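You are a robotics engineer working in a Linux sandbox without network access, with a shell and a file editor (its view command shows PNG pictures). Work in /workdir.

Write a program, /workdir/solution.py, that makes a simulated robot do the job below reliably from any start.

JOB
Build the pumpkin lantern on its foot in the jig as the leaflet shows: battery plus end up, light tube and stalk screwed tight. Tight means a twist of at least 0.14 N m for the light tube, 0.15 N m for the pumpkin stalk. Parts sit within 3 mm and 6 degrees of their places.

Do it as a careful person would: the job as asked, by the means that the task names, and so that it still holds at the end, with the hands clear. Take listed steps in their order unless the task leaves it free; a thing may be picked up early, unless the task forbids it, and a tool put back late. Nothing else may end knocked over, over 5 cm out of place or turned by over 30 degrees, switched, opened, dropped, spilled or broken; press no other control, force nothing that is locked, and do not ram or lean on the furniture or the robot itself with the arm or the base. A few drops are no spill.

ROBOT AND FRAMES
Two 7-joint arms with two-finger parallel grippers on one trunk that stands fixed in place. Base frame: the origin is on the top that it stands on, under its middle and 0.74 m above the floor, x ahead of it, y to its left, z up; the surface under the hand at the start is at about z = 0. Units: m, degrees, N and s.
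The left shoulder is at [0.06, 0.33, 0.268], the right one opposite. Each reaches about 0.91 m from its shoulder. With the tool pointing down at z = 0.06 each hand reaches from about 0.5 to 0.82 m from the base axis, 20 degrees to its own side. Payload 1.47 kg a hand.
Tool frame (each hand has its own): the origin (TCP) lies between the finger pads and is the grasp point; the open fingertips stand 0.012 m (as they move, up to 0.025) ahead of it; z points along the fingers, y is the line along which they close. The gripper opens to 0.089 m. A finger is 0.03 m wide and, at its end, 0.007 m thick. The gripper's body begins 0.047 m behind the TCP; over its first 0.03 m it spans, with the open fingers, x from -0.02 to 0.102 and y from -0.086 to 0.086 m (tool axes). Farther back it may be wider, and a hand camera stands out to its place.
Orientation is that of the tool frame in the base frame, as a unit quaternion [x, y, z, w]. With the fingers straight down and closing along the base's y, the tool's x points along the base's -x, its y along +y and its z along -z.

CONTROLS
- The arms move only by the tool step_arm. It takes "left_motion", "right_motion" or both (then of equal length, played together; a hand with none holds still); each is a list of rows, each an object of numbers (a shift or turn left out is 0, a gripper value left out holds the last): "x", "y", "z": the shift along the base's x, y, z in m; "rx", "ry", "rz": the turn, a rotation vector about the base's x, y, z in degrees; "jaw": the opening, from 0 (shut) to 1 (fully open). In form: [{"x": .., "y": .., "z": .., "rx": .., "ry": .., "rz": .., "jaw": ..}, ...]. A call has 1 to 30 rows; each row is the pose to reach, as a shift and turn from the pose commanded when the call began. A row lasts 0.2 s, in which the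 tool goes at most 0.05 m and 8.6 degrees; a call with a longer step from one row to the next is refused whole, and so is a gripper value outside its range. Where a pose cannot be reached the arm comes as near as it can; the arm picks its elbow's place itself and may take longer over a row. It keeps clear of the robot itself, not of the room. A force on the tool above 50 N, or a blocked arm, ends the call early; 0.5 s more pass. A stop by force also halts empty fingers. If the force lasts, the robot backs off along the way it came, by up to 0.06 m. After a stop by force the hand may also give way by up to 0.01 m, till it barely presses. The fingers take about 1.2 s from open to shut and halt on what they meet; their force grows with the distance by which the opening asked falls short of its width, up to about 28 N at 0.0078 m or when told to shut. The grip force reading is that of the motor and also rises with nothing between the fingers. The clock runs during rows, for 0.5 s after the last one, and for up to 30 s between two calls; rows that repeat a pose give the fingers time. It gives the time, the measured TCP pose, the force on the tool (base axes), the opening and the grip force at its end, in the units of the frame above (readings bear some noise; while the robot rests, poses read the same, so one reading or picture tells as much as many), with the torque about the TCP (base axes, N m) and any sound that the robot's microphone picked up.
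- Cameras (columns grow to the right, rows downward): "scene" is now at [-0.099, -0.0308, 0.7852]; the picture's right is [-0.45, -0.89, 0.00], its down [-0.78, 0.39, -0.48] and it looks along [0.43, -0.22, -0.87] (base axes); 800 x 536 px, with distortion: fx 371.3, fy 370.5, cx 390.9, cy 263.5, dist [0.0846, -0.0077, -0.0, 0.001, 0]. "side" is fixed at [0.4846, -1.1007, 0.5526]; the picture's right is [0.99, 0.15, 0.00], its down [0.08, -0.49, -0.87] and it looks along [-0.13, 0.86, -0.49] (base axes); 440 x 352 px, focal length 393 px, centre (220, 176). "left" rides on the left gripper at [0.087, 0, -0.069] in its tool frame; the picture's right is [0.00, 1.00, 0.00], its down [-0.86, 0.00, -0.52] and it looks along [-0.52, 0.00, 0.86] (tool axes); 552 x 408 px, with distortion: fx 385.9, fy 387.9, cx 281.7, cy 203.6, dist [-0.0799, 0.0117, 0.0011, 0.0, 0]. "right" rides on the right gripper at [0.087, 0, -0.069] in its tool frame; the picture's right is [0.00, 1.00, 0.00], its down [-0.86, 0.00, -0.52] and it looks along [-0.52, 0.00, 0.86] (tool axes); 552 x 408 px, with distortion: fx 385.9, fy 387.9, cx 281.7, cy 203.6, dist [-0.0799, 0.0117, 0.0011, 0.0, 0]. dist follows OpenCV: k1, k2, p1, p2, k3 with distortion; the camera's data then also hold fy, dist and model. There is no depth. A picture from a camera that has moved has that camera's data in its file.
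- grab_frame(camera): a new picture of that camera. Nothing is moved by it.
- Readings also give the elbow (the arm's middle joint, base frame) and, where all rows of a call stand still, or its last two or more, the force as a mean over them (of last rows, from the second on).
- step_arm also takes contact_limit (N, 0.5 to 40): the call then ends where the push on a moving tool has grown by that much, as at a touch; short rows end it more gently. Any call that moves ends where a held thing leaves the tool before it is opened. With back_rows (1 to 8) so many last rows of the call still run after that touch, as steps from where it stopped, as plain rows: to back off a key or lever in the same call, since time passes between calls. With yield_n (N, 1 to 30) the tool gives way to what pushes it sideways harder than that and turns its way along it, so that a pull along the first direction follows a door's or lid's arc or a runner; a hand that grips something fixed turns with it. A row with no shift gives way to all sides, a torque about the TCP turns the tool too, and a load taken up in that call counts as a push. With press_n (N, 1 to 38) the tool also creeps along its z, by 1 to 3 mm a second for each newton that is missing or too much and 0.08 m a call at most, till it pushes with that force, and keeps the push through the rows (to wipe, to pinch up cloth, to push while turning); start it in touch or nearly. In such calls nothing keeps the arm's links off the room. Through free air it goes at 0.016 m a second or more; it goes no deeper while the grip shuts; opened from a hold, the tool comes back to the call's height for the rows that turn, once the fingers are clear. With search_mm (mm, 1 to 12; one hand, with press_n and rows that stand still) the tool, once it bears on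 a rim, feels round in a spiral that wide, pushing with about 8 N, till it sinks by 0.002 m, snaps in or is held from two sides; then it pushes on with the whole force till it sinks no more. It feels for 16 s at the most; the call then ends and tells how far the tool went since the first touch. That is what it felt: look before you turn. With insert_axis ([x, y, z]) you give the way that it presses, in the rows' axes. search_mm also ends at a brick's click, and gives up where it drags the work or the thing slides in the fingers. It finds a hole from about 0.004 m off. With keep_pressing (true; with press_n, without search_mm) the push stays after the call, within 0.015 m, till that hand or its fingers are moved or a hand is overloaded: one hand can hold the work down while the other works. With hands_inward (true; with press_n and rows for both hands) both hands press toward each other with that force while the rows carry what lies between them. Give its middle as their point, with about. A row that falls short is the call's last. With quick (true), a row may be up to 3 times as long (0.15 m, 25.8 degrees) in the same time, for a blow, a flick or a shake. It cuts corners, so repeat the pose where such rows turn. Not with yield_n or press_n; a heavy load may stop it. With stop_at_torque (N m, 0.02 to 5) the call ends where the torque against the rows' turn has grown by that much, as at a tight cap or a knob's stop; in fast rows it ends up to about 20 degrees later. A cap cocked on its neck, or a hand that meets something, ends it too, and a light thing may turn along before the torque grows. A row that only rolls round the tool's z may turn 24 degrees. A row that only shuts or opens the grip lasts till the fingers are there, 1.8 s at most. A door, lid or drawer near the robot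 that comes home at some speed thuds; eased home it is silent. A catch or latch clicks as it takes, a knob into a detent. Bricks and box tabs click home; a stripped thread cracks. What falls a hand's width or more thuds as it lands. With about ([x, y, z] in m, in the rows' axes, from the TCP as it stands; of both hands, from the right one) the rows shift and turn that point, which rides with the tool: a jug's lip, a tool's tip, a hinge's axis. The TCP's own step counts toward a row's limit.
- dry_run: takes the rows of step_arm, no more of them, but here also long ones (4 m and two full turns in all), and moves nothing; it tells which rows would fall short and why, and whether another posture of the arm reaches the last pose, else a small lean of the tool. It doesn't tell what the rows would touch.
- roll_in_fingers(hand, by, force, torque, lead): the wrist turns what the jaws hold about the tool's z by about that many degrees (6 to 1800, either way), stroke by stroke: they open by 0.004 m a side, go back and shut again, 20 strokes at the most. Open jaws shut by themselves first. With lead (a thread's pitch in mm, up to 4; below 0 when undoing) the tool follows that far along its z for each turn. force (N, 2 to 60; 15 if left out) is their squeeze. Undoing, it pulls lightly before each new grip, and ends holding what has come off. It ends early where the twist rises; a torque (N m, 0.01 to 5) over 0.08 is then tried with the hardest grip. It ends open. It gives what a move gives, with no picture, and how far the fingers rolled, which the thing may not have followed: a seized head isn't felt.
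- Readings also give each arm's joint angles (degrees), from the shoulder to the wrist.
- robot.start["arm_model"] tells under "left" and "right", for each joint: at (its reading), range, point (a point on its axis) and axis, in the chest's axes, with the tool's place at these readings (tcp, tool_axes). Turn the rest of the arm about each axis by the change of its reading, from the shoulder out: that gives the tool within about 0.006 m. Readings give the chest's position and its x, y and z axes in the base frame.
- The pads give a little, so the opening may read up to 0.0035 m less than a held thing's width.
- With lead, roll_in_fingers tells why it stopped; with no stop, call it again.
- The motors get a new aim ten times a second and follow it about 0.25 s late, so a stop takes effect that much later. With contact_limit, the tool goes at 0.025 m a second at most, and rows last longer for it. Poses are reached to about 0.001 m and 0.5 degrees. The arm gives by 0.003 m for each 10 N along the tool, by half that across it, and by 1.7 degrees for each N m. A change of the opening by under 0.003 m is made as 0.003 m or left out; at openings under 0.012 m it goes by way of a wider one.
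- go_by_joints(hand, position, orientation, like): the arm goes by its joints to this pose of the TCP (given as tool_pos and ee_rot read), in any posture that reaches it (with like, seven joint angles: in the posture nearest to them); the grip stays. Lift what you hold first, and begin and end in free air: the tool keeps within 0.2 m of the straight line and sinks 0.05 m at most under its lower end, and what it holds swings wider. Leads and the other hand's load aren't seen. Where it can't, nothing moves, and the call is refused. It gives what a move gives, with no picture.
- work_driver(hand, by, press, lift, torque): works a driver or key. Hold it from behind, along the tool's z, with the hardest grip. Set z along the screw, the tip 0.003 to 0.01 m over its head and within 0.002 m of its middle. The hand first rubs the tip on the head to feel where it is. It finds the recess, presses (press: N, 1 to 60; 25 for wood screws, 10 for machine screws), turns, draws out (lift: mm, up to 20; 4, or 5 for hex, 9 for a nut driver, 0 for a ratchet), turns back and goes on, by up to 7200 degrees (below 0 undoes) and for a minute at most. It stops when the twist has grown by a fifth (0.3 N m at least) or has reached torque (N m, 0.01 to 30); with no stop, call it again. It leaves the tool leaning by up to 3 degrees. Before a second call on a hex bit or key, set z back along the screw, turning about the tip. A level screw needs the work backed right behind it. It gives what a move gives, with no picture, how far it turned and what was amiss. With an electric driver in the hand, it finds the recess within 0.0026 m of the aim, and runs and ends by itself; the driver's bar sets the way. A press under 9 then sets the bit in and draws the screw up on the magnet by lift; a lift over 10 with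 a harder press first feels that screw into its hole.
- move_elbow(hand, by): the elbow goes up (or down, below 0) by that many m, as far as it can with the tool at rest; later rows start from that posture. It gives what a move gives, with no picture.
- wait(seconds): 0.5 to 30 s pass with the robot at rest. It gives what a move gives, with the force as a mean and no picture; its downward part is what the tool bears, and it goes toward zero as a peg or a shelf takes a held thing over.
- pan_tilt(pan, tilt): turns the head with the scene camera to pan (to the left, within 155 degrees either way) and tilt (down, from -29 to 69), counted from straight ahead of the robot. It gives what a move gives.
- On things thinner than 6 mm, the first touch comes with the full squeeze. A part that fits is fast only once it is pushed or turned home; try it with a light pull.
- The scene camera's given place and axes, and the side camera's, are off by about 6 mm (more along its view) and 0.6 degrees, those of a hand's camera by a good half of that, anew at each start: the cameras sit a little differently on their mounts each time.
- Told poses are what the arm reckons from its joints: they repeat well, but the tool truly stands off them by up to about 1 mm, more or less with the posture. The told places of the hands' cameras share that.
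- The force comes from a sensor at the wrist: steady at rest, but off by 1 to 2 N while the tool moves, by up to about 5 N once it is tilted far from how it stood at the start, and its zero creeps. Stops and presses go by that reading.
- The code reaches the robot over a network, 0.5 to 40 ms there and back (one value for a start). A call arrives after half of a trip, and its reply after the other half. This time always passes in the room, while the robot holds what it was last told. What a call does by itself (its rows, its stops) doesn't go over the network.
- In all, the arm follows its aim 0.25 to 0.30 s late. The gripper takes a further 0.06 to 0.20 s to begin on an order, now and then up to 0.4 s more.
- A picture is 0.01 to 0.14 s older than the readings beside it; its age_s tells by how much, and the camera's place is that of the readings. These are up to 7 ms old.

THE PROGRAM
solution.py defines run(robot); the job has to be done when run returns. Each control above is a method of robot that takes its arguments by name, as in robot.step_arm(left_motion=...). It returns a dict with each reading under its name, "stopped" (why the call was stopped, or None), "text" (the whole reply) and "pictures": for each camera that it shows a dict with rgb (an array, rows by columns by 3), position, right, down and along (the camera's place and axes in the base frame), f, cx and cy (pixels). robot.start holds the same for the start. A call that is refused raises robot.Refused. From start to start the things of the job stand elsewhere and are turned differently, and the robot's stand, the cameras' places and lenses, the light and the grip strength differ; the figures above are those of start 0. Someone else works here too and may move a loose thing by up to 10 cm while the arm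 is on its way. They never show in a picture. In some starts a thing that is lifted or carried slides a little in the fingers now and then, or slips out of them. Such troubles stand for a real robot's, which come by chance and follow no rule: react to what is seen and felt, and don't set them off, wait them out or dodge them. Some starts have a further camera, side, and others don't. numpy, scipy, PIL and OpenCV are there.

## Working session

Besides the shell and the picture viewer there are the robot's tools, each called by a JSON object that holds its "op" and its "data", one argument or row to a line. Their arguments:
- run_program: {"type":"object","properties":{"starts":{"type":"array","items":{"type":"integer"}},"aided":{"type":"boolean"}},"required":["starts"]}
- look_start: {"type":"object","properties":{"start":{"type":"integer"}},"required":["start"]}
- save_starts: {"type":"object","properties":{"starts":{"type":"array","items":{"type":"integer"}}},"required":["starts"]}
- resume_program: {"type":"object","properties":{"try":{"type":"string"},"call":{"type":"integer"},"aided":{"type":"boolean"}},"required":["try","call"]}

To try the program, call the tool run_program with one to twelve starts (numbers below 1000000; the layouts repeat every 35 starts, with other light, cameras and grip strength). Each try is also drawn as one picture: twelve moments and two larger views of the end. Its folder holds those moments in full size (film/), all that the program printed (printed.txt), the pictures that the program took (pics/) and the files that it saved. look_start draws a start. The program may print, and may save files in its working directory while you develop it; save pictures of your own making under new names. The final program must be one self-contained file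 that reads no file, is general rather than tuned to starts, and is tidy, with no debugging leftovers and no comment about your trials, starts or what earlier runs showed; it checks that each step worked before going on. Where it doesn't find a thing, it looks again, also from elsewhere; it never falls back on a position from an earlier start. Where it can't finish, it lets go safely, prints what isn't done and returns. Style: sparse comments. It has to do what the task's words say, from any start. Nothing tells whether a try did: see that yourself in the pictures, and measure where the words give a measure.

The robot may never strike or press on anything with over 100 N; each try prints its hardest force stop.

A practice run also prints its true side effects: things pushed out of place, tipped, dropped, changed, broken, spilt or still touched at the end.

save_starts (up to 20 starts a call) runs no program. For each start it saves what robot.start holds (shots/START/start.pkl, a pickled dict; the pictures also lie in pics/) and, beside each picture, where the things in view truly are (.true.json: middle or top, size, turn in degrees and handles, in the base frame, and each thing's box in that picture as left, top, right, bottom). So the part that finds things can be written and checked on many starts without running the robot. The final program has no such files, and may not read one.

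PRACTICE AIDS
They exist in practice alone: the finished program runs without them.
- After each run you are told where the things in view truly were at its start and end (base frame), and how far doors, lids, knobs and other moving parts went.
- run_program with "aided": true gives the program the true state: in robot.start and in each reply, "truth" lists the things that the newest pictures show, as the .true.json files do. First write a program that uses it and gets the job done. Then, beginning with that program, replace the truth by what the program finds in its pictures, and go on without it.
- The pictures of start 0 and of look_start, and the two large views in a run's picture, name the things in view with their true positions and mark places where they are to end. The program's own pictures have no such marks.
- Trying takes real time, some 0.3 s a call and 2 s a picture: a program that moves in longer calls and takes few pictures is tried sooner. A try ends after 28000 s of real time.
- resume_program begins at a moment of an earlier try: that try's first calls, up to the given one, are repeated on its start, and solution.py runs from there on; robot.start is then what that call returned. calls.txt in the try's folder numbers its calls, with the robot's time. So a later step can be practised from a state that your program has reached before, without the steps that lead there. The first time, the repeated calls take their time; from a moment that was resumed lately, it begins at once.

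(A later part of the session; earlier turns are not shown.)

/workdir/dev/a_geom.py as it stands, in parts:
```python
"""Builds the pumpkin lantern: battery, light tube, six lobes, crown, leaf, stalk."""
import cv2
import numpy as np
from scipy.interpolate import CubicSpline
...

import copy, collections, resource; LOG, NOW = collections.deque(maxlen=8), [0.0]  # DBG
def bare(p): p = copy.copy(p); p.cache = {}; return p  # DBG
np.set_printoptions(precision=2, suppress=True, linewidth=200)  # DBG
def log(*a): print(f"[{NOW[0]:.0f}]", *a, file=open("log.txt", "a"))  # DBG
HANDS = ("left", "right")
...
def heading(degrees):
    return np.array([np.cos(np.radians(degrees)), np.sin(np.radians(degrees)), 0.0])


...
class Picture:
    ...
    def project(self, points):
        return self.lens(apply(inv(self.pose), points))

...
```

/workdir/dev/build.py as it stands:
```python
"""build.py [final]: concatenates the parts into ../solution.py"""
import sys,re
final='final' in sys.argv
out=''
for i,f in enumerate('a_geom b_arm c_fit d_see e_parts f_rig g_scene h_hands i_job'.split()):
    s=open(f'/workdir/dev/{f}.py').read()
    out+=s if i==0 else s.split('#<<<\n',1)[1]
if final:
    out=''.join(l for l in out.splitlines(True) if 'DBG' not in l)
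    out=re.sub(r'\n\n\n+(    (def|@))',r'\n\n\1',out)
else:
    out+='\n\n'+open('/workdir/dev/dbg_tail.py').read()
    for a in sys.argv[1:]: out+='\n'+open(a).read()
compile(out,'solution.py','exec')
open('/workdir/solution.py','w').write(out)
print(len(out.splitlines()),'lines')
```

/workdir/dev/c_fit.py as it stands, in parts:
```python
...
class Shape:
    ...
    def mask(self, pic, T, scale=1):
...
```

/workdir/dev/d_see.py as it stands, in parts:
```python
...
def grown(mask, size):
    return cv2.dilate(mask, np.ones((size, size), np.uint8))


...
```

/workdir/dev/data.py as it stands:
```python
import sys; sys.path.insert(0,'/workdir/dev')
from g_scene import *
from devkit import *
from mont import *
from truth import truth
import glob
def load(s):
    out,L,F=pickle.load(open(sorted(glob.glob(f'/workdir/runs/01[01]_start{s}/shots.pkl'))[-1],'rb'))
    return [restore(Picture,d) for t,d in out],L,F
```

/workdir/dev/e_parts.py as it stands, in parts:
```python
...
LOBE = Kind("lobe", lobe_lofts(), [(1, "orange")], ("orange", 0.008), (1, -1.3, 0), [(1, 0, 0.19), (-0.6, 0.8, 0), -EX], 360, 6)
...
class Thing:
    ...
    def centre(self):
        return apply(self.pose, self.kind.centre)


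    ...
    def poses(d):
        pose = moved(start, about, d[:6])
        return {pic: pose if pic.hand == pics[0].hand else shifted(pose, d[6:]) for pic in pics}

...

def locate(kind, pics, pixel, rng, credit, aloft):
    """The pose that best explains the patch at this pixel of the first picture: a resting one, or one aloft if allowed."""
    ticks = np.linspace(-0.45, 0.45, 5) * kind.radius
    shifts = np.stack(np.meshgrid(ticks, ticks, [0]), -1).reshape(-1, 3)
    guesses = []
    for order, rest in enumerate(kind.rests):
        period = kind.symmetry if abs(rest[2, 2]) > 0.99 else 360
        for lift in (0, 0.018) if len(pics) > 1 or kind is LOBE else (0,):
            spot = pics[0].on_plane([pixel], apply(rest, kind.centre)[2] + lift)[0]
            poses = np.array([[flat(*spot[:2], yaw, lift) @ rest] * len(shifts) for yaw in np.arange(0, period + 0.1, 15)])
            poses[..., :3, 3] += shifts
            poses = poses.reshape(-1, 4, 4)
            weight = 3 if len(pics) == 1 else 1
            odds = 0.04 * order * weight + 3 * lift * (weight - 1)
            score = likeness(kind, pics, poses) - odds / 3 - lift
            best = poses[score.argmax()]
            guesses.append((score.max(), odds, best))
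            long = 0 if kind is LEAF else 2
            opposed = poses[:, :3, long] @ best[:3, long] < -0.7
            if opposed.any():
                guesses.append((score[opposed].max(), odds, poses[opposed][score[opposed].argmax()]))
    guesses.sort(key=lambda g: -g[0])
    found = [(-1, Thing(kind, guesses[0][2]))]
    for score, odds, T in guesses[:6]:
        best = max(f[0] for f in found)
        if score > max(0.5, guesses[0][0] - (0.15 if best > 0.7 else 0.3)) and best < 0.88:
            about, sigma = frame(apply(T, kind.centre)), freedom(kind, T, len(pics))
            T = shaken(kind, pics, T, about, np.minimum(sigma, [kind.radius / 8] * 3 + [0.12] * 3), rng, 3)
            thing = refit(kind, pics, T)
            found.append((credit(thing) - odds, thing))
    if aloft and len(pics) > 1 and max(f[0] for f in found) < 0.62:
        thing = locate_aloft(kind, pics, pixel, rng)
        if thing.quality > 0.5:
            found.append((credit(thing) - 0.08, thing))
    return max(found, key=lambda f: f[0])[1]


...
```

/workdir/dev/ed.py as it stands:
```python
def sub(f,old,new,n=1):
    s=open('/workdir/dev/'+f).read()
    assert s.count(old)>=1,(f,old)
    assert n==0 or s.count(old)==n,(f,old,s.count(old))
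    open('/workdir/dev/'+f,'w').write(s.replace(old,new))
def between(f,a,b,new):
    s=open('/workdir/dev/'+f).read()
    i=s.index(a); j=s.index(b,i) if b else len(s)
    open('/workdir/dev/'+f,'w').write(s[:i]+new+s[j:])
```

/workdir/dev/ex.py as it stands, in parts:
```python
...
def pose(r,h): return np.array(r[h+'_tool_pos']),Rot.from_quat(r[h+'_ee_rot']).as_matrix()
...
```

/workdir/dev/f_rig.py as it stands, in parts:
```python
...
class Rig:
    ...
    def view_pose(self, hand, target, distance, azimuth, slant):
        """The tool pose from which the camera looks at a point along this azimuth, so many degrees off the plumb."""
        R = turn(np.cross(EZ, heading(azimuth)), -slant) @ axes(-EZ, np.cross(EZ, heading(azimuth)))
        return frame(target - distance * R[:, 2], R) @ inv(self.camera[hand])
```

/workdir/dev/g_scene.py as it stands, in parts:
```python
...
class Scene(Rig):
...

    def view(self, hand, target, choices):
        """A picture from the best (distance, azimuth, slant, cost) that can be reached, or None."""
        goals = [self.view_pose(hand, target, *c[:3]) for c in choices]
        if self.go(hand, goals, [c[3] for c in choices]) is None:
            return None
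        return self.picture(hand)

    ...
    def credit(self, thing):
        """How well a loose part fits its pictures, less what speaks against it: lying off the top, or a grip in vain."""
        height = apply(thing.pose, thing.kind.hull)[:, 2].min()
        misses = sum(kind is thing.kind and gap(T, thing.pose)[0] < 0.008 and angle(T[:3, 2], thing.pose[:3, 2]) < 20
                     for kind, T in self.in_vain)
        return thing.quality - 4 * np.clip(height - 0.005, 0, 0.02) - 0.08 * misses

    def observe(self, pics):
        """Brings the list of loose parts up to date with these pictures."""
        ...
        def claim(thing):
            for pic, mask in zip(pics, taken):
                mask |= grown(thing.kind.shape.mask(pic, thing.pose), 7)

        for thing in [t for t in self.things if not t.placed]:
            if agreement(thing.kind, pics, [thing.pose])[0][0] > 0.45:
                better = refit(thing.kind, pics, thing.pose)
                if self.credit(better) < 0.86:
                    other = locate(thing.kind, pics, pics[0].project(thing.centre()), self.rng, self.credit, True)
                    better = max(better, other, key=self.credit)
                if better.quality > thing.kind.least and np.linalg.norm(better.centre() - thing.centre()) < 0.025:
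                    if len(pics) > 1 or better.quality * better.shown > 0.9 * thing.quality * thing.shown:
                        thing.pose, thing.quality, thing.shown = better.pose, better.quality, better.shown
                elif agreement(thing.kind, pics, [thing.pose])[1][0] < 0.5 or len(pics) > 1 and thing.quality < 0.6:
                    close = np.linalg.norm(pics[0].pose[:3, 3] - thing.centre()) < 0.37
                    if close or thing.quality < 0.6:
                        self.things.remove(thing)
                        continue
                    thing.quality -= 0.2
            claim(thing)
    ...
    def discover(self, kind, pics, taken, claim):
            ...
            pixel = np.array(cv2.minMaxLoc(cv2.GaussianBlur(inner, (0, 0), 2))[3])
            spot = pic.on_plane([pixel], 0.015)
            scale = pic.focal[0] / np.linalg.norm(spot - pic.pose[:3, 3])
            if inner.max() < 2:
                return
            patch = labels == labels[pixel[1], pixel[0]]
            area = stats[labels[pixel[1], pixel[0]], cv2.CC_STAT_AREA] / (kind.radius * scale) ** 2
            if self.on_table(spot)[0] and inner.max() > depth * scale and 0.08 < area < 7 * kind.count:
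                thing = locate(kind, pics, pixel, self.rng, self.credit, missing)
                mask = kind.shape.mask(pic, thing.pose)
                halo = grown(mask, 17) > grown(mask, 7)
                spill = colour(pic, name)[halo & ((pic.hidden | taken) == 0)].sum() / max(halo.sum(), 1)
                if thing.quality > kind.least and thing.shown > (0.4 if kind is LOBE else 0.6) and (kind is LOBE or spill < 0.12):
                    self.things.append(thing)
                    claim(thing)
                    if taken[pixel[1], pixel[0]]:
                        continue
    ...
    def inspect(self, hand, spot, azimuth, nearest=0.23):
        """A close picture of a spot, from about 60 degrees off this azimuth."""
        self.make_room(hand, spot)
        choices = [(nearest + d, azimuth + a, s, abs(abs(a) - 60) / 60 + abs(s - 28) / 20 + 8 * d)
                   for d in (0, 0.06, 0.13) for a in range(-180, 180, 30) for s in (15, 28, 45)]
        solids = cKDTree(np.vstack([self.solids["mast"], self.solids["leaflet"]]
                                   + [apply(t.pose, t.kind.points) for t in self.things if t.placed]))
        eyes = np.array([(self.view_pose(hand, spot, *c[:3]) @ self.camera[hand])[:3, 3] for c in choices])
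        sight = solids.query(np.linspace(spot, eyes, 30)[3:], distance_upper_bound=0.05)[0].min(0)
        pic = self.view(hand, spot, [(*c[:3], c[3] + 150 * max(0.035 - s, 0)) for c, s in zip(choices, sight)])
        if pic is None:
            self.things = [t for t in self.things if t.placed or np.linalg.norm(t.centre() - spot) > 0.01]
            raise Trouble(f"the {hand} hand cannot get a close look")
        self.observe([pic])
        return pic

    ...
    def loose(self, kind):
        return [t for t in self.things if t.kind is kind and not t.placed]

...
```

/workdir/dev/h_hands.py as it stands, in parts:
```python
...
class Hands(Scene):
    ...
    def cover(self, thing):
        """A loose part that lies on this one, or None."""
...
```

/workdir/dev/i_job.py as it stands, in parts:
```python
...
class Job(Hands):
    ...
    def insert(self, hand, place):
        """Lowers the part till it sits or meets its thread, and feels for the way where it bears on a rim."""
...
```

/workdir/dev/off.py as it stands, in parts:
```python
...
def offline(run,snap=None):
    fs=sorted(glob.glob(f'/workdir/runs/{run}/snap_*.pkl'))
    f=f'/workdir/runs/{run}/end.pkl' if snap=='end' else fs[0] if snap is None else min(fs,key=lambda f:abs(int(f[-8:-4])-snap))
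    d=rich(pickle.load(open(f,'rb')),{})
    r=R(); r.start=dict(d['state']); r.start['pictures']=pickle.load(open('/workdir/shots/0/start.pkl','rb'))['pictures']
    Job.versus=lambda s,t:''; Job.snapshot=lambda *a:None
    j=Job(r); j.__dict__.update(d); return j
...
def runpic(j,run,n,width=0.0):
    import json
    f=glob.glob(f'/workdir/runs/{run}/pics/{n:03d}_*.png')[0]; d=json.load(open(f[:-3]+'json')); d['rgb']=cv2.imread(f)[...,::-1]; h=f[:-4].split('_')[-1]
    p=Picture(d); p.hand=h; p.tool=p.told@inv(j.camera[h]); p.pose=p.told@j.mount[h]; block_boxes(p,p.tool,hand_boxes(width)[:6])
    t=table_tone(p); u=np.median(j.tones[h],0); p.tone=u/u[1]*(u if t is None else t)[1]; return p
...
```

View /tmp/a.png

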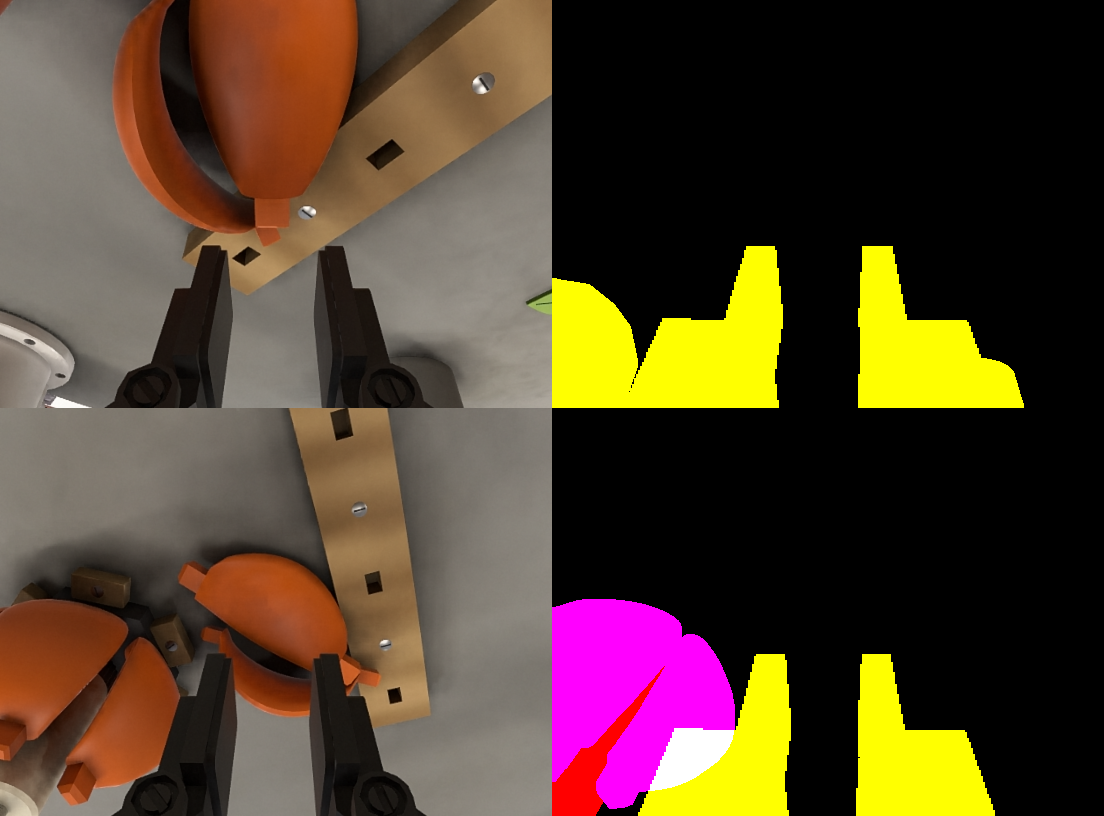

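```bash
cd /workdir/dev; grep -n "locate(" *.py | grep -v "^t_\|^v_"; python3 - <<'E'
from ed import *
sub('e_parts.py','''def locate(kind, pics, pixel, rng, credit, aloft):
    """The pose that best explains the patch at this pixel of the first picture: a resting one, or one aloft if allowed."""
''','''def locate(kind, pics, pixel, rng, credit, aloft, others):
    """The pose that best explains the patch at this pixel of the first picture: a resting one, or one aloft if allowed."""
    def doubled(poses):
        centres = poses[..., :3, :3] @ kind.centre + poses[..., :3, 3]
        return sum(np.linalg.norm(centres - t.centre(), axis=-1) < 0.02 for t in others if t.kind is kind)

''')
sub('e_parts.py','''- odds / 3 - lift
''','''- odds / 3 - lift - doubled(poses)
''')
sub('e_parts.py','''found.append((credit(thing) - odds, thing))''','''found.append((credit(thing) - odds - 2 * doubled(thing.pose), thing))''')
sub('e_parts.py','''found.append((credit(thing) - 0.08, thing))''','''found.append((credit(thing) - 0.08 - 2 * doubled(thing.pose), thing))''')
sub('g_scene.py','''                    other = locate(thing.kind, pics, pics[0].project(thing.centre()), self.rng, self.credit, True)
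                    better = max(better, other, key=self.credit)
                if better.quality > thing.kind.least and np.linalg.norm(better.centre() - thing.centre()) < 0.025:
''','''                    other = locate(thing.kind, pics, pics[0].project(thing.centre()), self.rng, self.credit, True,
                                   [t for t in self.things if t is not thing and t.quality > thing.quality])
                    better = max(better, other, key=self.credit)
                if better.quality > thing.kind.least and np.linalg.norm(better.centre() - thing.centre()) < 0.025:
''')
sub('g_scene.py','''self.credit, missing)''','''self.credit, missing, [t for t in self.things if t.quality > 0.65])''')
sub('g_scene.py','''    def view(self, hand, target, choices):
        """A picture from the best (distance, azimuth, slant, cost) that can be reached, or None."""
        goals = [self.view_pose(hand, target, *c[:3]) for c in choices]
''','''    def view(self, hand, target, choices, past=0.0):
        """A picture from the best (distance, azimuth, slant, cost) that can be reached, or None.

        Aimed past the target, the picture shows it clear of the fingers."""
        goals = [self.view_pose(hand, target + past * heading(c[1]), *c[:3]) for c in choices]
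''')
sub('g_scene.py','''for c, s in zip(choices, sight)])''','''for c, s in zip(choices, sight)], 0.025)''')
sub('g_scene.py','''(self.view_pose(hand, spot, *c[:3]) @''','''(self.view_pose(hand, spot + 0.025 * heading(c[1]), *c[:3]) @''')
E
cat > /tmp/t1.py <<'E'
import sys; sys.path.insert(0,'/workdir/dev')
from off import *
import time
np.set_printoptions(precision=3,suppress=True)
run='047_start45'
def show(tag):
    print(tag,[(t.centre().round(3).tolist(),f'q{t.quality:.2f} s{t.shown:.2f} x{t.pose[2,0]:.2f}') for t in j.loose(LOBE)])
for depth in (0.008,0.005):
    LOBE.mark=('orange',depth); print('=====',depth)
    j=offline(run,667); keep=list(j.things); j.in_vain=[]
    P={n:runpic(j,run,n,0.026 if n<440 else 0.019) for n in (410,413,417,420,423,426,431,440,445,453,459,463)}
    t0=time.time()
    for g in ([410],[413],[413,410],[417],[420],[420,417],[423],[426],[431,426],[440],[445,440],[453],[459,453],[463]):
        j.things=list(keep); j.observe([P[n] for n in g]); show(g)
    print(time.time()-t0)
E
python3 /tmp/t1.py
```

```text
e_parts.py:236:def locate(kind, pics, pixel, rng, credit, aloft):
g_scene.py:174:                    other = locate(thing.kind, pics, pics[0].project(thing.centre()), self.rng, self.credit, True)
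g_scene.py:213:                thing = locate(kind, pics, pixel, self.rng, self.credit, missing)
===== 0.008
[410] [([0.292, 0.095, 0.017], 'q0.91 s0.99 x-0.99')]
[413] [([0.292, 0.095, 0.018], 'q0.92 s1.00 x-0.98')]
[413, 410] [([0.292, 0.095, 0.018], 'q0.90 s1.00 x-0.98')]
[417] [([0.292, 0.095, 0.018], 'q0.92 s1.00 x-0.98')]
[420] [([0.292, 0.096, 0.018], 'q0.90 s1.00 x-0.98')]
[420, 417] [([0.291, 0.096, 0.018], 'q0.88 s1.00 x-0.98')]
[423] [([0.292, 0.096, 0.017], 'q0.90 s1.00 x-0.99')]
[426] [([0.292, 0.095, 0.018], 'q0.90 s0.95 x-0.98')]
[431, 426] [([0.292, 0.095, 0.018], 'q0.71 s0.86 x-0.98')]
[440] [([0.292, 0.096, 0.018], 'q0.69 s1.00 x-0.98')]
[445, 440] [([0.292, 0.096, 0.018], 'q0.69 s0.90 x-0.98')]
[453] [([0.291, 0.095, 0.018], 'q0.90 s1.00 x-0.98')]
[459, 453] [([0.291, 0.096, 0.018], 'q0.89 s0.84 x-0.98')]
[463] [([0.292, 0.095, 0.018], 'q0.94 s0.97 x-0.98')]
24.65666103363037
===== 0.005
[410] [([0.292, 0.095, 0.017], 'q0.91 s0.99 x-0.99')]
[413] [([0.292, 0.095, 0.018], 'q0.92 s1.00 x-0.98')]
[413, 410] [([0.292, 0.095, 0.018], 'q0.90 s1.00 x-0.98')]
[417] [([0.292, 0.095, 0.018], 'q0.92 s1.00 x-0.98')]
[420] [([0.292, 0.096, 0.018], 'q0.90 s1.00 x-0.98')]
[420, 417] [([0.291, 0.096, 0.018], 'q0.88 s1.00 x-0.98')]
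[423] [([0.292, 0.096, 0.017], 'q0.90 s1.00 x-0.99')]
[426] [([0.292, 0.095, 0.018], 'q0.90 s0.95 x-0.98')]
[431, 426] [([0.292, 0.095, 0.018], 'q0.71 s0.86 x-0.98')]
[440] [([0.292, 0.096, 0.018], 'q0.69 s1.00 x-0.98')]
[445, 440] [([0.292, 0.096, 0.018], 'q0.69 s0.90 x-0.98')]
[453] [([0.291, 0.095, 0.018], 'q0.90 s1.00 x-0.98')]
[459, 453] [([0.291, 0.096, 0.018], 'q0.89 s0.84 x-0.98')]
[463] [([0.292, 0.095, 0.018], 'q0.94 s0.97 x-0.98')]
34.8165545463562
```

```bash
cd /workdir/dev; cp e_parts.py /tmp/e_doubled.py; cp g_scene.py /tmp/g_doubled.py; sed -n 1,20p a_geom.py; grep -n -A48 "^class Picture" a_geom.py; python3 - <<'E'
from ed import *
sub('e_parts.py','''def locate(kind, pics, pixel, rng, credit, aloft, others):
    """The pose that best explains the patch at this pixel of the first picture: a resting one, or one aloft if allowed."""
    def doubled(poses):
        centres = poses[..., :3, :3] @ kind.centre + poses[..., :3, 3]
        return sum(np.linalg.norm(centres - t.centre(), axis=-1) < 0.02 for t in others if t.kind is kind)

''','''def without(pic, kind, things):
    """The picture in which the well-known parts of this kind count as cover."""
    other = copy.copy(pic)
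    other.parts, other.cache = dict(pic.parts), {k: v for k, v in pic.cache.items() if k != ("cover", kind)}
    for thing in things:
        if thing.kind is kind and not thing.placed and thing.quality > 0.65:
            other.parts[kind.name] = other.parts.get(kind.name, 0) | grown(kind.shape.mask(pic, thing.pose), 5)
    return other


def locate(kind, pics, pixel, rng, credit, aloft):
    """The pose that best explains the patch at this pixel of the first picture: a resting one, or one aloft if allowed."""
''')
sub('e_parts.py',' - doubled(poses)','')
sub('e_parts.py','odds - 2 * doubled(thing.pose)','odds')
sub('e_parts.py','0.08 - 2 * doubled(thing.pose)','0.08')
sub('g_scene.py','''                    other = locate(thing.kind, pics, pics[0].project(thing.centre()), self.rng, self.credit, True,
                                   [t for t in self.things if t is not thing and t.quality > thing.quality])
                    better = max(better, other, key=self.credit)
''','''                    other = locate(thing.kind, pics, pics[0].project(thing.centre()), self.rng, self.credit, True)
                    if not any(t is not thing and t.kind is thing.kind and np.linalg.norm(t.centre() - other.centre()) < 0.015
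                               for t in self.things):
                        better = max(better, other, key=self.credit)
''')
sub('g_scene.py','''locate(kind, pics, pixel, self.rng, self.credit, missing, [t for t in self.things if t.quality > 0.65])''','''locate(kind, [without(p, kind, self.things) for p in pics], pixel, self.rng, self.credit, missing)''')
sub('a_geom.py','import cv2\n','import copy\n\nimport cv2\n')
E
python3 /tmp/t1.py
```

```text
"""Builds the pumpkin lantern: battery, light tube, six lobes, crown, leaf, stalk."""
import cv2
import numpy as np
from scipy.interpolate import CubicSpline
from scipy.spatial import cKDTree
from scipy.spatial.transform import Rotation

import copy, collections, resource; LOG, NOW = collections.deque(maxlen=8), [0.0]  # DBG
def bare(p): p = copy.copy(p); p.cache = {}; return p  # DBG
np.set_printoptions(precision=2, suppress=True, linewidth=200)  # DBG
def log(*a): print(f"[{NOW[0]:.0f}]", *a, file=open("log.txt", "a"))  # DBG
HANDS = ("left", "right")
OTHER = {"left": "right", "right": "left"}
EX, EY, EZ = np.eye(3)
FAR = 9.0


# ---------------------------------------------------------------- geometry

def unit(v):
88:class Picture:
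89-    """A camera picture with its pose. Depth is the distance to the known things that may hide a part;
90-    fixed masks the robot and the leaflet, and parts masks the assembled parts of each kind."""
91-
92-    def __init__(self, data):
93-        self.rgb = np.ascontiguousarray(data["rgb"])
94-        self.hand = self.tool = self.tone = self.fixed = None
95-        along = np.asarray(data["along"], float)
96-        self.told = frame(data["position"], axes(along, np.asarray(data["right"], float)))
97-        self.pose = self.told
98-        self.focal = np.array([data["f"], data.get("fy", data["f"])])
99-        self.centre = np.array([data["cx"], data["cy"]])
100-        self.dist = np.array(data.get("dist", np.zeros(5)), float)
101-        self.size = np.array(self.rgb.shape[1::-1])
102-        self.depth = np.full(self.rgb.shape[:2], FAR, np.float32)
103-        self.parts, self.cache = {}, {}
104-
105-    @property
106-    def hidden(self):
107-        return (self.depth < FAR).astype(np.uint8)
108-
109-    def lens(self, local):
110-        xy = local[..., :2] / np.maximum(local[..., 2:], 1e-3)
111-        k1, k2, p1, p2, k3 = self.dist
112-        x, y = xy[..., 0], xy[..., 1]
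113-        r2 = np.minimum(x * x + y * y, 3.0)
114-        radial = 1 + r2 * (k1 + r2 * (k2 + r2 * k3))
115-        bent = np.stack([x * radial + 2 * p1 * x * y + p2 * (r2 + 2 * x * x),
116-                         y * radial + p1 * (r2 + 2 * y * y) + 2 * p2 * x * y], -1)
117-        return bent * self.focal + self.centre - 0.5
118-
119-    def project(self, points):
120-        return self.lens(apply(inv(self.pose), points))
121-
122-    def rays(self, pixels):
123-        K = np.array([[self.focal[0], 0, self.centre[0] - 0.5], [0, self.focal[1], self.centre[1] - 0.5], [0, 0, 1]])
124-        xy = cv2.undistortPoints(np.asarray(pixels, float).reshape(-1, 1, 2), K, self.dist)[:, 0]
125-        return unit(np.column_stack([xy, np.ones(len(xy))]) @ self.pose[:3, :3].T)
126-
127-    def on_plane(self, pixels, z):
128-        d = self.rays(pixels)
129-        return self.pose[:3, 3] + d * ((z - self.pose[2, 3]) / np.minimum(d[:, 2:], -1e-3))
130-
131-    def inside(self, pixels, margin=0):
132-        return np.all((pixels >= margin) & (pixels <= self.size - 1 - margin), axis=-1)
===== 0.008
[410] [([0.292, 0.095, 0.017], 'q0.91 s0.99 x-0.99')]
[413] [([0.292, 0.095, 0.018], 'q0.92 s1.00 x-0.98')]
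[413, 410] [([0.292, 0.095, 0.018], 'q0.90 s1.00 x-0.98'), ([0.267, 0.131, 0.026], 'q0.68 s0.72 x0.40')]
[417] [([0.292, 0.095, 0.018], 'q0.92 s1.00 x-0.98')]
[420] [([0.292, 0.096, 0.018], 'q0.90 s1.00 x-0.98')]
[420, 417] [([0.291, 0.096, 0.018], 'q0.88 s1.00 x-0.98'), ([0.267, 0.131, 0.026], 'q0.79 s0.81 x0.40')]
[423] [([0.292, 0.096, 0.017], 'q0.90 s1.00 x-0.99')]
[426] [([0.292, 0.095, 0.018], 'q0.90 s0.95 x-0.98')]
[431, 426] [([0.292, 0.095, 0.018], 'q0.71 s0.85 x-0.98'), ([0.268, 0.128, 0.032], 'q0.49 s0.82 x0.49')]
[440] [([0.292, 0.096, 0.018], 'q0.69 s1.00 x-0.98')]
[445, 440] [([0.292, 0.096, 0.018], 'q0.69 s0.90 x-0.98'), ([0.268, 0.133, 0.024], 'q0.67 s0.90 x0.38')]
[453] [([0.291, 0.095, 0.018], 'q0.90 s1.00 x-0.98'), ([0.267, 0.141, 0.02], 'q0.47 s0.79 x0.60')]
[459, 453] [([0.291, 0.096, 0.018], 'q0.89 s0.83 x-0.98'), ([0.267, 0.136, 0.025], 'q0.69 s0.75 x0.42')]
[463] [([0.292, 0.095, 0.018], 'q0.94 s0.98 x-0.98')]
24.612239599227905
===== 0.005
[410] [([0.292, 0.095, 0.017], 'q0.91 s0.99 x-0.99')]
[413] [([0.292, 0.095, 0.018], 'q0.92 s1.00 x-0.98')]
[413, 410] [([0.292, 0.095, 0.018], 'q0.90 s1.00 x-0.98'), ([0.267, 0.131, 0.026], 'q0.71 s0.71 x0.40')]
[417] [([0.292, 0.095, 0.018], 'q0.92 s1.00 x-0.98')]
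[420] [([0.292, 0.096, 0.018], 'q0.90 s1.00 x-0.98')]
[420, 417] [([0.291, 0.096, 0.018], 'q0.88 s1.00 x-0.98'), ([0.267, 0.132, 0.026], 'q0.80 s0.81 x0.39')]
[423] [([0.292, 0.096, 0.017], 'q0.90 s1.00 x-0.99')]
[426] [([0.292, 0.095, 0.018], 'q0.90 s0.95 x-0.98')]
[431, 426] [([0.292, 0.095, 0.018], 'q0.71 s0.86 x-0.98'), ([0.267, 0.13, 0.029], 'q0.45 s0.83 x0.49')]
[440] [([0.292, 0.096, 0.018], 'q0.69 s1.00 x-0.98')]
[445, 440] [([0.292, 0.096, 0.018], 'q0.69 s0.90 x-0.98'), ([0.268, 0.133, 0.024], 'q0.64 s0.90 x0.38')]
[453] [([0.291, 0.095, 0.018], 'q0.90 s1.00 x-0.98'), ([0.267, 0.141, 0.02], 'q0.48 s0.78 x0.61')]
[459, 453] [([0.291, 0.096, 0.018], 'q0.89 s0.84 x-0.98'), ([0.267, 0.136, 0.025], 'q0.71 s0.76 x0.43')]
[463] [([0.292, 0.095, 0.018], 'q0.94 s0.97 x-0.98')]
24.351592302322388
```

```bash
cd /workdir/dev; (timeout 500 python3 t_det.py 1 6 10 20 25 7 2>&1 | cut -c1-420); python3 build.py
```

```text
1 time 8.5 8 wood 2380
 batt 3mm q0.65 t0/0; lobe 2mm q0.95 t101/79 x11; lobe 4mm q0.92 t97/86 x7; lobe 2mm q0.97 t101/79 x11; lobe 2mm q0.97 t101/79 x11; lobe 1mm q0.96 t102/79 x12; lobe 2mm q0.95 t100/79 x10; crow 2mm q0.96 t0/0; leaf 3mm q0.90 t0/0; ligh 1mm q0.91 t90/90; stal 1mm q0.89 t0/0;
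  extra []
Traceback (most recent call last):
  File "/workdir/dev/t_det.py", line 7, in <module>
    P,L,F=load(s); r=R(); r.start=pickle.load(open(f'/workdir/shots/{s}/start.pkl','rb'))
          ~~~~^^^
  File "/workdir/dev/data.py", line 8, in load
    out,L,F=pickle.load(open(sorted(glob.glob(f'/workdir/runs/01[01]_start{s}/shots.pkl'))[-1],'rb'))
                             ~~~~~~~~~~~~~~~~~~~~~~~~~~~~~~~~~~~~~~~~~~~~~~~~~~~~~~~~~~~~~^^^^
IndexError: list index out of range
2521 lines
```

{"op": "run_program", "data": {
  "starts": [80,46,47,49,55,59,69,51],
  "aided": true
}}

```text
start 80: the program ran to its end; ended at 1052 s after 544 calls; force stops 0; side effects: none; picture: runs/048_start80/film.png
truly, at the start (base frame, m): battery middle [0.525, 0.162, 0.025], turned 149.0 degrees; pumpkin lobe middle [0.277, 0.412, 0.019], turned 8.0 degrees; pumpkin lobe middle [0.394, 0.288, 0.019], turned 91.0 degrees; pumpkin lobe middle [0.587, 0.181, 0.019], turned -19.0 degrees; pumpkin lobe middle [0.291, 0.096, 0.019], turned 179.0 degrees; pumpkin lobe middle [0.223, 0.274, 0.019], turned -76.0 degrees; pumpkin lobe middle [0.267, 0.13, 0.025], turned 104.0 degrees; pumpkin crown middle [0.715, 0.303, 0.012], turned -1.0 degrees; pumpkin leaf middle [0.125, -0.098, 0.004], turned 98.0 degrees; light tube middle [0.093, 0.07, 0.016], turned 54.0 degrees; pumpkin stalk middle [0.27, -0.07, 0.016], turned -129.0 degrees; lantern leaflet middle [0.571, -0.06, 0.133], turned -134.0 degrees; lantern foot middle [0.375, 0.191, 0.016], turned -135.0 degrees
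truly, at the end (base frame, m): battery middle [0.374, 0.191, 0.029], turned 126.0 degrees; pumpkin lobe middle [0.331, 0.204, 0.06], turned 163.0 degrees; pumpkin lobe middle [0.409, 0.222, 0.06], turned 43.0 degrees; pumpkin lobe middle [0.385, 0.146, 0.06], turned -77.0 degrees; pumpkin lobe middle [0.419, 0.177, 0.06], turned -17.0 degrees; pumpkin lobe middle [0.364, 0.236, 0.06], turned 103.0 degrees; pumpkin lobe middle [0.341, 0.159, 0.06], turned -137.0 degrees; pumpkin crown middle [0.375, 0.191, 0.119], turned 30.0 degrees; pumpkin leaf middle [0.36, 0.176, 0.135], turned -137.0 degrees; light tube middle [0.375, 0.191, 0.085], turned -157.0 degrees; pumpkin stalk middle [0.375, 0.191, 0.155], turned 118.0 degrees; lantern leaflet middle [0.571, -0.06, 0.133], turned -134.0 degrees
The lantern is built.

start 46: the program ran to its end; ended at 1056 s after 547 calls; force stops 0; side effects: none; picture: runs/048_start46/film.png
truly, at the start (base frame, m): battery middle [0.156, 0.172, 0.025], turned -55.0 degrees; pumpkin lobe middle [0.149, -0.134, 0.019], turned -4.0 degrees; pumpkin lobe middle [0.249, 0.381, 0.019], turned 154.0 degrees; pumpkin lobe middle [0.227, 0.31, 0.019], turned -37.0 degrees; pumpkin lobe middle [0.33, -0.443, 0.019], turned 132.0 degrees; pumpkin lobe middle [0.201, 0.074, 0.019], turned 147.0 degrees; pumpkin lobe middle [0.161, -0.019, 0.019], turned -158.0 degrees; pumpkin crown middle [0.417, 0.27, 0.012], turned 93.0 degrees; pumpkin leaf middle [0.512, -0.29, 0.004], turned -137.0 degrees; light tube middle [0.388, -0.074, 0.016], turned -75.0 degrees; pumpkin stalk middle [0.054, -0.22, 0.016], turned -134.0 degrees; lantern leaflet middle [0.604, 0.014, 0.133], turned -87.0 degrees; lantern foot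 middle [0.28, -0.05, 0.016], turned -90.0 degrees
truly, at the end (base frame, m): battery middle [0.28, -0.05, 0.029], turned -94.0 degrees; pumpkin lobe middle [0.281, -0.004, 0.06], turned 88.0 degrees; pumpkin lobe middle [0.239, -0.072, 0.06], turned -152.0 degrees; pumpkin lobe middle [0.278, -0.097, 0.06], turned -92.0 degrees; pumpkin lobe middle [0.241, -0.026, 0.06], turned 148.0 degrees; pumpkin lobe middle [0.321, -0.029, 0.06], turned 28.0 degrees; pumpkin lobe middle [0.319, -0.075, 0.06], turned -32.0 degrees; pumpkin crown middle [0.279, -0.051, 0.119], turned -5.0 degrees; pumpkin leaf middle [0.279, -0.071, 0.135], turned -91.0 degrees; light tube middle [0.28, -0.05, 0.085], turned 28.0 degrees; pumpkin stalk middle [0.28, -0.05, 0.155], turned 131.0 degrees
add: the right hand closed to 0 mm, not 22 mm
The lantern is built.

start 47: the program ran to its end; ended at 1062 s after 556 calls; force stops 0; side effects: none; picture: runs/048_start47/film.png
truly, at the start (base frame, m): battery middle [0.4, 0.102, 0.025], turned -170.0 degrees; pumpkin lobe middle [0.232, 0.341, 0.019], turned -72.0 degrees; pumpkin lobe middle [0.483, 0.217, 0.019], turned 134.0 degrees; pumpkin lobe middle [0.625, 0.223, 0.019], turned 179.0 degrees; pumpkin lobe middle [0.27, 0.11, 0.019], turned 141.0 degrees; pumpkin lobe middle [0.119, 0.106, 0.019], turned 161.0 degrees; pumpkin lobe middle [0.39, -0.041, 0.019], turned 123.0 degrees; pumpkin crown middle [0.62, 0.462, 0.012], turned 138.0 degrees; pumpkin leaf middle [0.282, -0.123, 0.004], turned 92.0 degrees; light tube middle [0.202, 0.047, 0.067], turned -56.0 degrees; pumpkin stalk middle [0.09, -0.037, 0.016], turned -116.0 degrees; lantern foot middle [0.375, 0.191, 0.016], turned -135.0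 degrees; lantern leaflet middle [0.649, 0.024, 0.133], turned -138.0 degrees
truly, at the end (base frame, m): battery middle [0.375, 0.191, 0.029], turned -174.0 degrees; pumpkin lobe middle [0.331, 0.204, 0.06], turned 163.0 degrees; pumpkin lobe middle [0.408, 0.222, 0.06], turned 43.0 degrees; pumpkin lobe middle [0.364, 0.235, 0.06], turned 103.0 degrees; pumpkin lobe middle [0.385, 0.146, 0.06], turned -77.0 degrees; pumpkin lobe middle [0.341, 0.159, 0.06], turned -137.0 degrees; pumpkin lobe middle [0.419, 0.177, 0.06], turned -17.0 degrees; pumpkin crown middle [0.375, 0.19, 0.119], turned 60.0 degrees; pumpkin leaf middle [0.361, 0.176, 0.135], turned -136.0 degrees; light tube middle [0.375, 0.191, 0.085], turned 7.0 degrees; pumpkin stalk middle [0.375, 0.191, 0.155], turned 154.0 degrees
add: the lobe slipped out of the left hand
add: the lobe slipped out of the left hand
The lantern is built.

start 49: the program ran to its end; ended at 1019 s after 544 calls; force stops 0; side effects: none; picture: runs/048_start49/film.png
truly, at the start (base frame, m): battery middle [0.038, -0.162, 0.025], turned -162.0 degrees; pumpkin lobe middle [0.287, 0.132, 0.019], turned -21.0 degrees; pumpkin lobe middle [0.248, 0.037, 0.019], turned 175.0 degrees; pumpkin lobe middle [0.178, -0.174, 0.019], turned 167.0 degrees; pumpkin lobe middle [0.272, -0.283, 0.019], turned -60.0 degrees; pumpkin lobe middle [0.253, -0.145, 0.019], turned -27.0 degrees; pumpkin lobe middle [0.479, -0.093, 0.019], turned -86.0 degrees; pumpkin crown middle [0.112, 0.117, 0.012], turned 167.0 degrees; pumpkin leaf middle [0.62, -0.356, 0.004], turned 47.0 degrees; light tube middle [0.5, -0.237, 0.016], turned -20.0 degrees; pumpkin stalk middle [0.695, -0.265, 0.016], turned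 1.0 degrees; lantern leaflet middle [0.609, 0.03, 0.133], turned -48.0 degrees; lantern foot middle [0.375, -0.191, 0.016], turned -45.0 degrees
truly, at the end (base frame, m): battery middle [0.375, -0.191, 0.029], turned 163.0 degrees; pumpkin lobe middle [0.343, -0.157, 0.06], turned 133.0 degrees; pumpkin lobe middle [0.33, -0.201, 0.06], turned -167.0 degrees; pumpkin lobe middle [0.388, -0.147, 0.06], turned 73.0 degrees; pumpkin lobe middle [0.406, -0.224, 0.06], turned -47.0 degrees; pumpkin lobe middle [0.362, -0.235, 0.06], turned -106.0 degrees; pumpkin lobe middle [0.42, -0.18, 0.06], turned 13.0 degrees; pumpkin crown middle [0.374, -0.191, 0.119], turned 171.0 degrees; pumpkin leaf middle [0.39, -0.205, 0.135], turned -44.0 degrees; light tube middle [0.375, -0.191, 0.085], turned 161.0 degrees; pumpkin stalk middle [0.375, -0.191, 0.155], turned 26.0 degrees; lantern leaflet middle [0.609, 0.03, 0.133], turned -48.0 degrees
add: the light tube slipped out of the right hand
add: the right hand closed to 0 mm, not 26 mm
The lantern is built.

start 55: the program ran to its end; ended at 1051 s after 554 calls; force stops 0; side effects: none; picture: runs/048_start55/film.png
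truly, at the start (base frame, m): battery middle [0.422, 0.487, 0.025], turned -4.0 degrees; pumpkin lobe middle [0.32, 0.277, 0.019], turned 171.0 degrees; pumpkin lobe middle [0.41, 0.332, 0.018], turned 15.0 degrees; pumpkin lobe middle [0.552, 0.484, 0.019], turned -115.0 degrees; pumpkin lobe middle [0.085, -0.089, 0.019], turned -46.0 degrees; pumpkin lobe middle [0.194, 0.199, 0.019], turned -68.0 degrees; pumpkin lobe middle [0.206, -0.024, 0.019], turned -180.0 degrees; pumpkin crown middle [0.709, 0.401, 0.012], turned -123.0 degrees; pumpkin leaf middle [0.462, 0.105, 0.004], turned -78.0 degrees; light tube middle [0.134, 0.066, 0.016], turned -161.0 degrees; pumpkin stalk middle [0.306, -0.073, 0.016], turned 75.0 degrees; lantern leaflet middle [0.586, -0.06, 0.133], turned -139.0 degrees; lantern foot middle [0.375, 0.191, 0.016], turned -135.0 degrees
truly, at the end (base frame, m): battery middle [0.375, 0.19, 0.029], turned -60.0 degrees; pumpkin lobe middle [0.385, 0.146, 0.06], turned -77.0 degrees; pumpkin lobe middle [0.364, 0.236, 0.06], turned 103.0 degrees; pumpkin lobe middle [0.418, 0.177, 0.06], turned -18.0 degrees; pumpkin lobe middle [0.341, 0.16, 0.06], turned -137.0 degrees; pumpkin lobe middle [0.409, 0.222, 0.06], turned 42.0 degrees; pumpkin lobe middle [0.33, 0.204, 0.06], turned 163.0 degrees; pumpkin crown middle [0.374, 0.191, 0.119], turned -173.0 degrees; pumpkin leaf middle [0.36, 0.177, 0.135], turned -136.0 degrees; light tube middle [0.375, 0.191, 0.085], turned 65.0 degrees; pumpkin stalk middle [0.375, 0.191, 0.155], turned 121.0 degrees; lantern leaflet middle [0.586, -0.06, 0.133], turned -139.0 degrees
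add: the stalk is not seen in the right hand
The lantern is built.

start 59: the program ran to its end; ended at 1031 s after 548 calls; force stops 0; side effects: none; picture: runs/048_start59/film.png
truly, at the start (base frame, m): battery middle [0.116, 0.004, 0.025], turned -164.0 degrees; pumpkin lobe middle [0.327, -0.077, 0.019], turned -93.0 degrees; pumpkin lobe middle [0.236, 0.1, 0.019], turned -21.0 degrees; pumpkin lobe middle [0.139, -0.165, 0.019], turned -159.0 degrees; pumpkin lobe middle [0.286, -0.476, 0.019], turned -3.0 degrees; pumpkin lobe middle [0.721, -0.217, 0.019], turned -59.0 degrees; pumpkin lobe middle [0.466, -0.019, 0.02], turned 93.0 degrees; pumpkin crown middle [-0.009, -0.135, 0.012], turned -33.0 degrees; pumpkin leaf middle [0.655, -0.333, 0.004], turned 13.0 degrees; light tube middle [0.6, -0.414, 0.016], turned 20.0 degrees; pumpkin stalk middle [0.409, -0.29, 0.016], turned -79.0 degrees; lantern leaflet middle [0.575, 0.045, 0.133], turned -45.0 degrees; lantern foot middle [0.375, -0.191, 0.016], turned -45.0 degrees
truly, at the end (base frame, m): battery middle [0.375, -0.191, 0.029], turned 167.0 degrees; pumpkin lobe middle [0.419, -0.18, 0.06], turned 13.0 degrees; pumpkin lobe middle [0.329, -0.201, 0.06], turned -167.0 degrees; pumpkin lobe middle [0.406, -0.224, 0.06], turned -47.0 degrees; pumpkin lobe middle [0.343, -0.157, 0.06], turned 133.0 degrees; pumpkin lobe middle [0.361, -0.235, 0.06], turned -107.0 degrees; pumpkin lobe middle [0.388, -0.147, 0.06], turned 73.0 degrees; pumpkin crown middle [0.374, -0.191, 0.119], turned 60.0 degrees; pumpkin leaf middle [0.389, -0.205, 0.135], turned -46.0 degrees; light tube middle [0.375, -0.191, 0.085], turned 163.0 degrees; pumpkin stalk middle [0.375,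 -0.191, 0.155], turned -112.0 degrees; lantern leaflet middle [0.575, 0.045, 0.133], turned -45.0 degrees
The lantern is built.

start 69: the program ran to its end; ended at 1094 s after 593 calls; force stops 0; side effects: none; picture: runs/048_start69/film.png
truly, at the start (base frame, m): battery middle [0.054, 0.073, 0.025], turned 58.0 degrees; pumpkin lobe middle [-0.033, 0.141, 0.019], turned 81.0 degrees; pumpkin lobe middle [0.35, -0.005, 0.019], turned -3.0 degrees; pumpkin lobe middle [0.253, -0.003, 0.019], turned 133.0 degrees; pumpkin lobe middle [0.247, -0.344, 0.019], turned 90.0 degrees; pumpkin lobe middle [0.44, -0.352, 0.019], turned -77.0 degrees; pumpkin lobe middle [0.401, -0.186, 0.019], turned 151.0 degrees; pumpkin crown middle [0.031, -0.175, 0.012], turned -90.0 degrees; pumpkin leaf middle [0.718, -0.151, 0.004], turned 23.0 degrees; light tube middle [0.578, -0.437, 0.016], turned -138.0 degrees; pumpkin stalk middle [0.519, -0.272, 0.016], turned 93.0 degrees; lantern leaflet middle [0.517, 0.086, 0.133], turned -45.0 degrees; lantern foot middle [0.304, -0.12, 0.016], turned -45.0 degrees
truly, at the end (base frame, m): battery middle [0.304, -0.12, 0.029], turned 31.0 degrees; pumpkin lobe middle [0.335, -0.153, 0.06], turned -46.0 degrees; pumpkin lobe middle [0.318, -0.076, 0.06], turned 73.0 degrees; pumpkin lobe middle [0.259, -0.131, 0.06], turned -167.0 degrees; pumpkin lobe middle [0.349, -0.11, 0.06], turned 13.0 degrees; pumpkin lobe middle [0.272, -0.086, 0.06], turned 133.0 degrees; pumpkin lobe middle [0.291, -0.164, 0.06], turned -107.0 degrees; pumpkin crown middle [0.304, -0.12, 0.119], turned -22.0 degrees; pumpkin leaf middle [0.318, -0.134, 0.135], turned -46.0 degrees; light tube middle [0.304, -0.12,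 0.085], turned 133.0 degrees; pumpkin stalk middle [0.304, -0.12, 0.155], turned 29.0 degrees; lantern leaflet middle [0.517, 0.086, 0.133], turned -45.0 degrees
add: the lobe slipped out of the right hand
add: the lobe does not go into its place
add: the crown cannot be brought to its place
add: the crown cannot be brought to its place
add: the crown cannot be brought to its place
The lantern is built.

start 51: the program ran to its end; ended at 840 s after 530 calls; force stops 0; side effects: none; picture: runs/048_start51/film.png
truly, at the start (base frame, m): battery middle [0.585, 0.407, 0.025], turned 95.0 degrees; pumpkin lobe middle [0.483, 0.479, 0.019], turned 127.0 degrees; pumpkin lobe middle [0.509, 0.13, 0.019], turned -1.0 degrees; pumpkin lobe middle [0.41, 0.325, 0.019], turned -118.0 degrees; pumpkin lobe middle [0.271, 0.125, 0.019], turned 11.0 degrees; pumpkin lobe middle [0.289, 0.259, 0.019], turned 175.0 degrees; pumpkin lobe middle [0.429, 0.036, 0.019], turned 141.0 degrees; pumpkin crown middle [0.684, 0.302, 0.012], turned 127.0 degrees; pumpkin leaf middle [0.098, 0.042, 0.004], turned 11.0 degrees; light tube middle [0.185, 0.194, 0.016], turned 63.0 degrees; pumpkin stalk middle [0.053, 0.101, 0.016], turned 33.0 degrees; lantern leaflet middle [0.6, -0.046, 0.133], turned -133.0 degrees; lantern foot middle [0.375, 0.191, 0.016], turned -135.0 degrees
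truly, at the end (base frame, m): battery middle [0.376, 0.191, 0.029], turned 84.0 degrees; pumpkin lobe middle [0.483, 0.479, 0.019], turned 127.0 degrees; pumpkin lobe middle [0.509, 0.13, 0.019], turned -1.0 degrees; pumpkin lobe middle [0.41, 0.325, 0.019], turned -118.0 degrees; pumpkin lobe middle [0.271, 0.125, 0.019], turned 11.0 degrees; pumpkin lobe middle [0.289, 0.259, 0.019], turned 175.0 degrees; pumpkin lobe middle [0.429, 0.036, 0.019], turned 141.0 degrees; pumpkin crown middle [0.684, 0.302, 0.012], turned 127.0 degrees; pumpkin leaf middle [0.098, 0.042, 0.004], turned 11.0 degrees; light tube middle [0.494, 0.633, 0.067], turned 139.0 degrees; pumpkin stalk middle [0.053, 0.101, 0.016], turned 33.0 degrees
add: the light tube is not where it was
add: the light tube is not where it was
add: the light tube is not where it was
add: the light tube is not where it was
add: the light tube is not where it was
add: the light tube is not where it was
add: the light tube is not where it was
add: the light tube is not where it was
add: the light tube is not where it was
add: the light tube is not where it was
add: the light tube is not where it was
add: the light tube is not where it was
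add: the light tube is not where it was
add: the light tube is not where it was
add: the light tube is not where it was
add: the light tube is not where it was
add: the light tube is not where it was
add: the light tube is not where it was
add: the light tube is not where it was
add: the light tube is not where it was
Not done: the light tube is not on; the lobe is not on; the crown is not on; the leaf is not on; the stalk is not on; the leaf is not set straight
```

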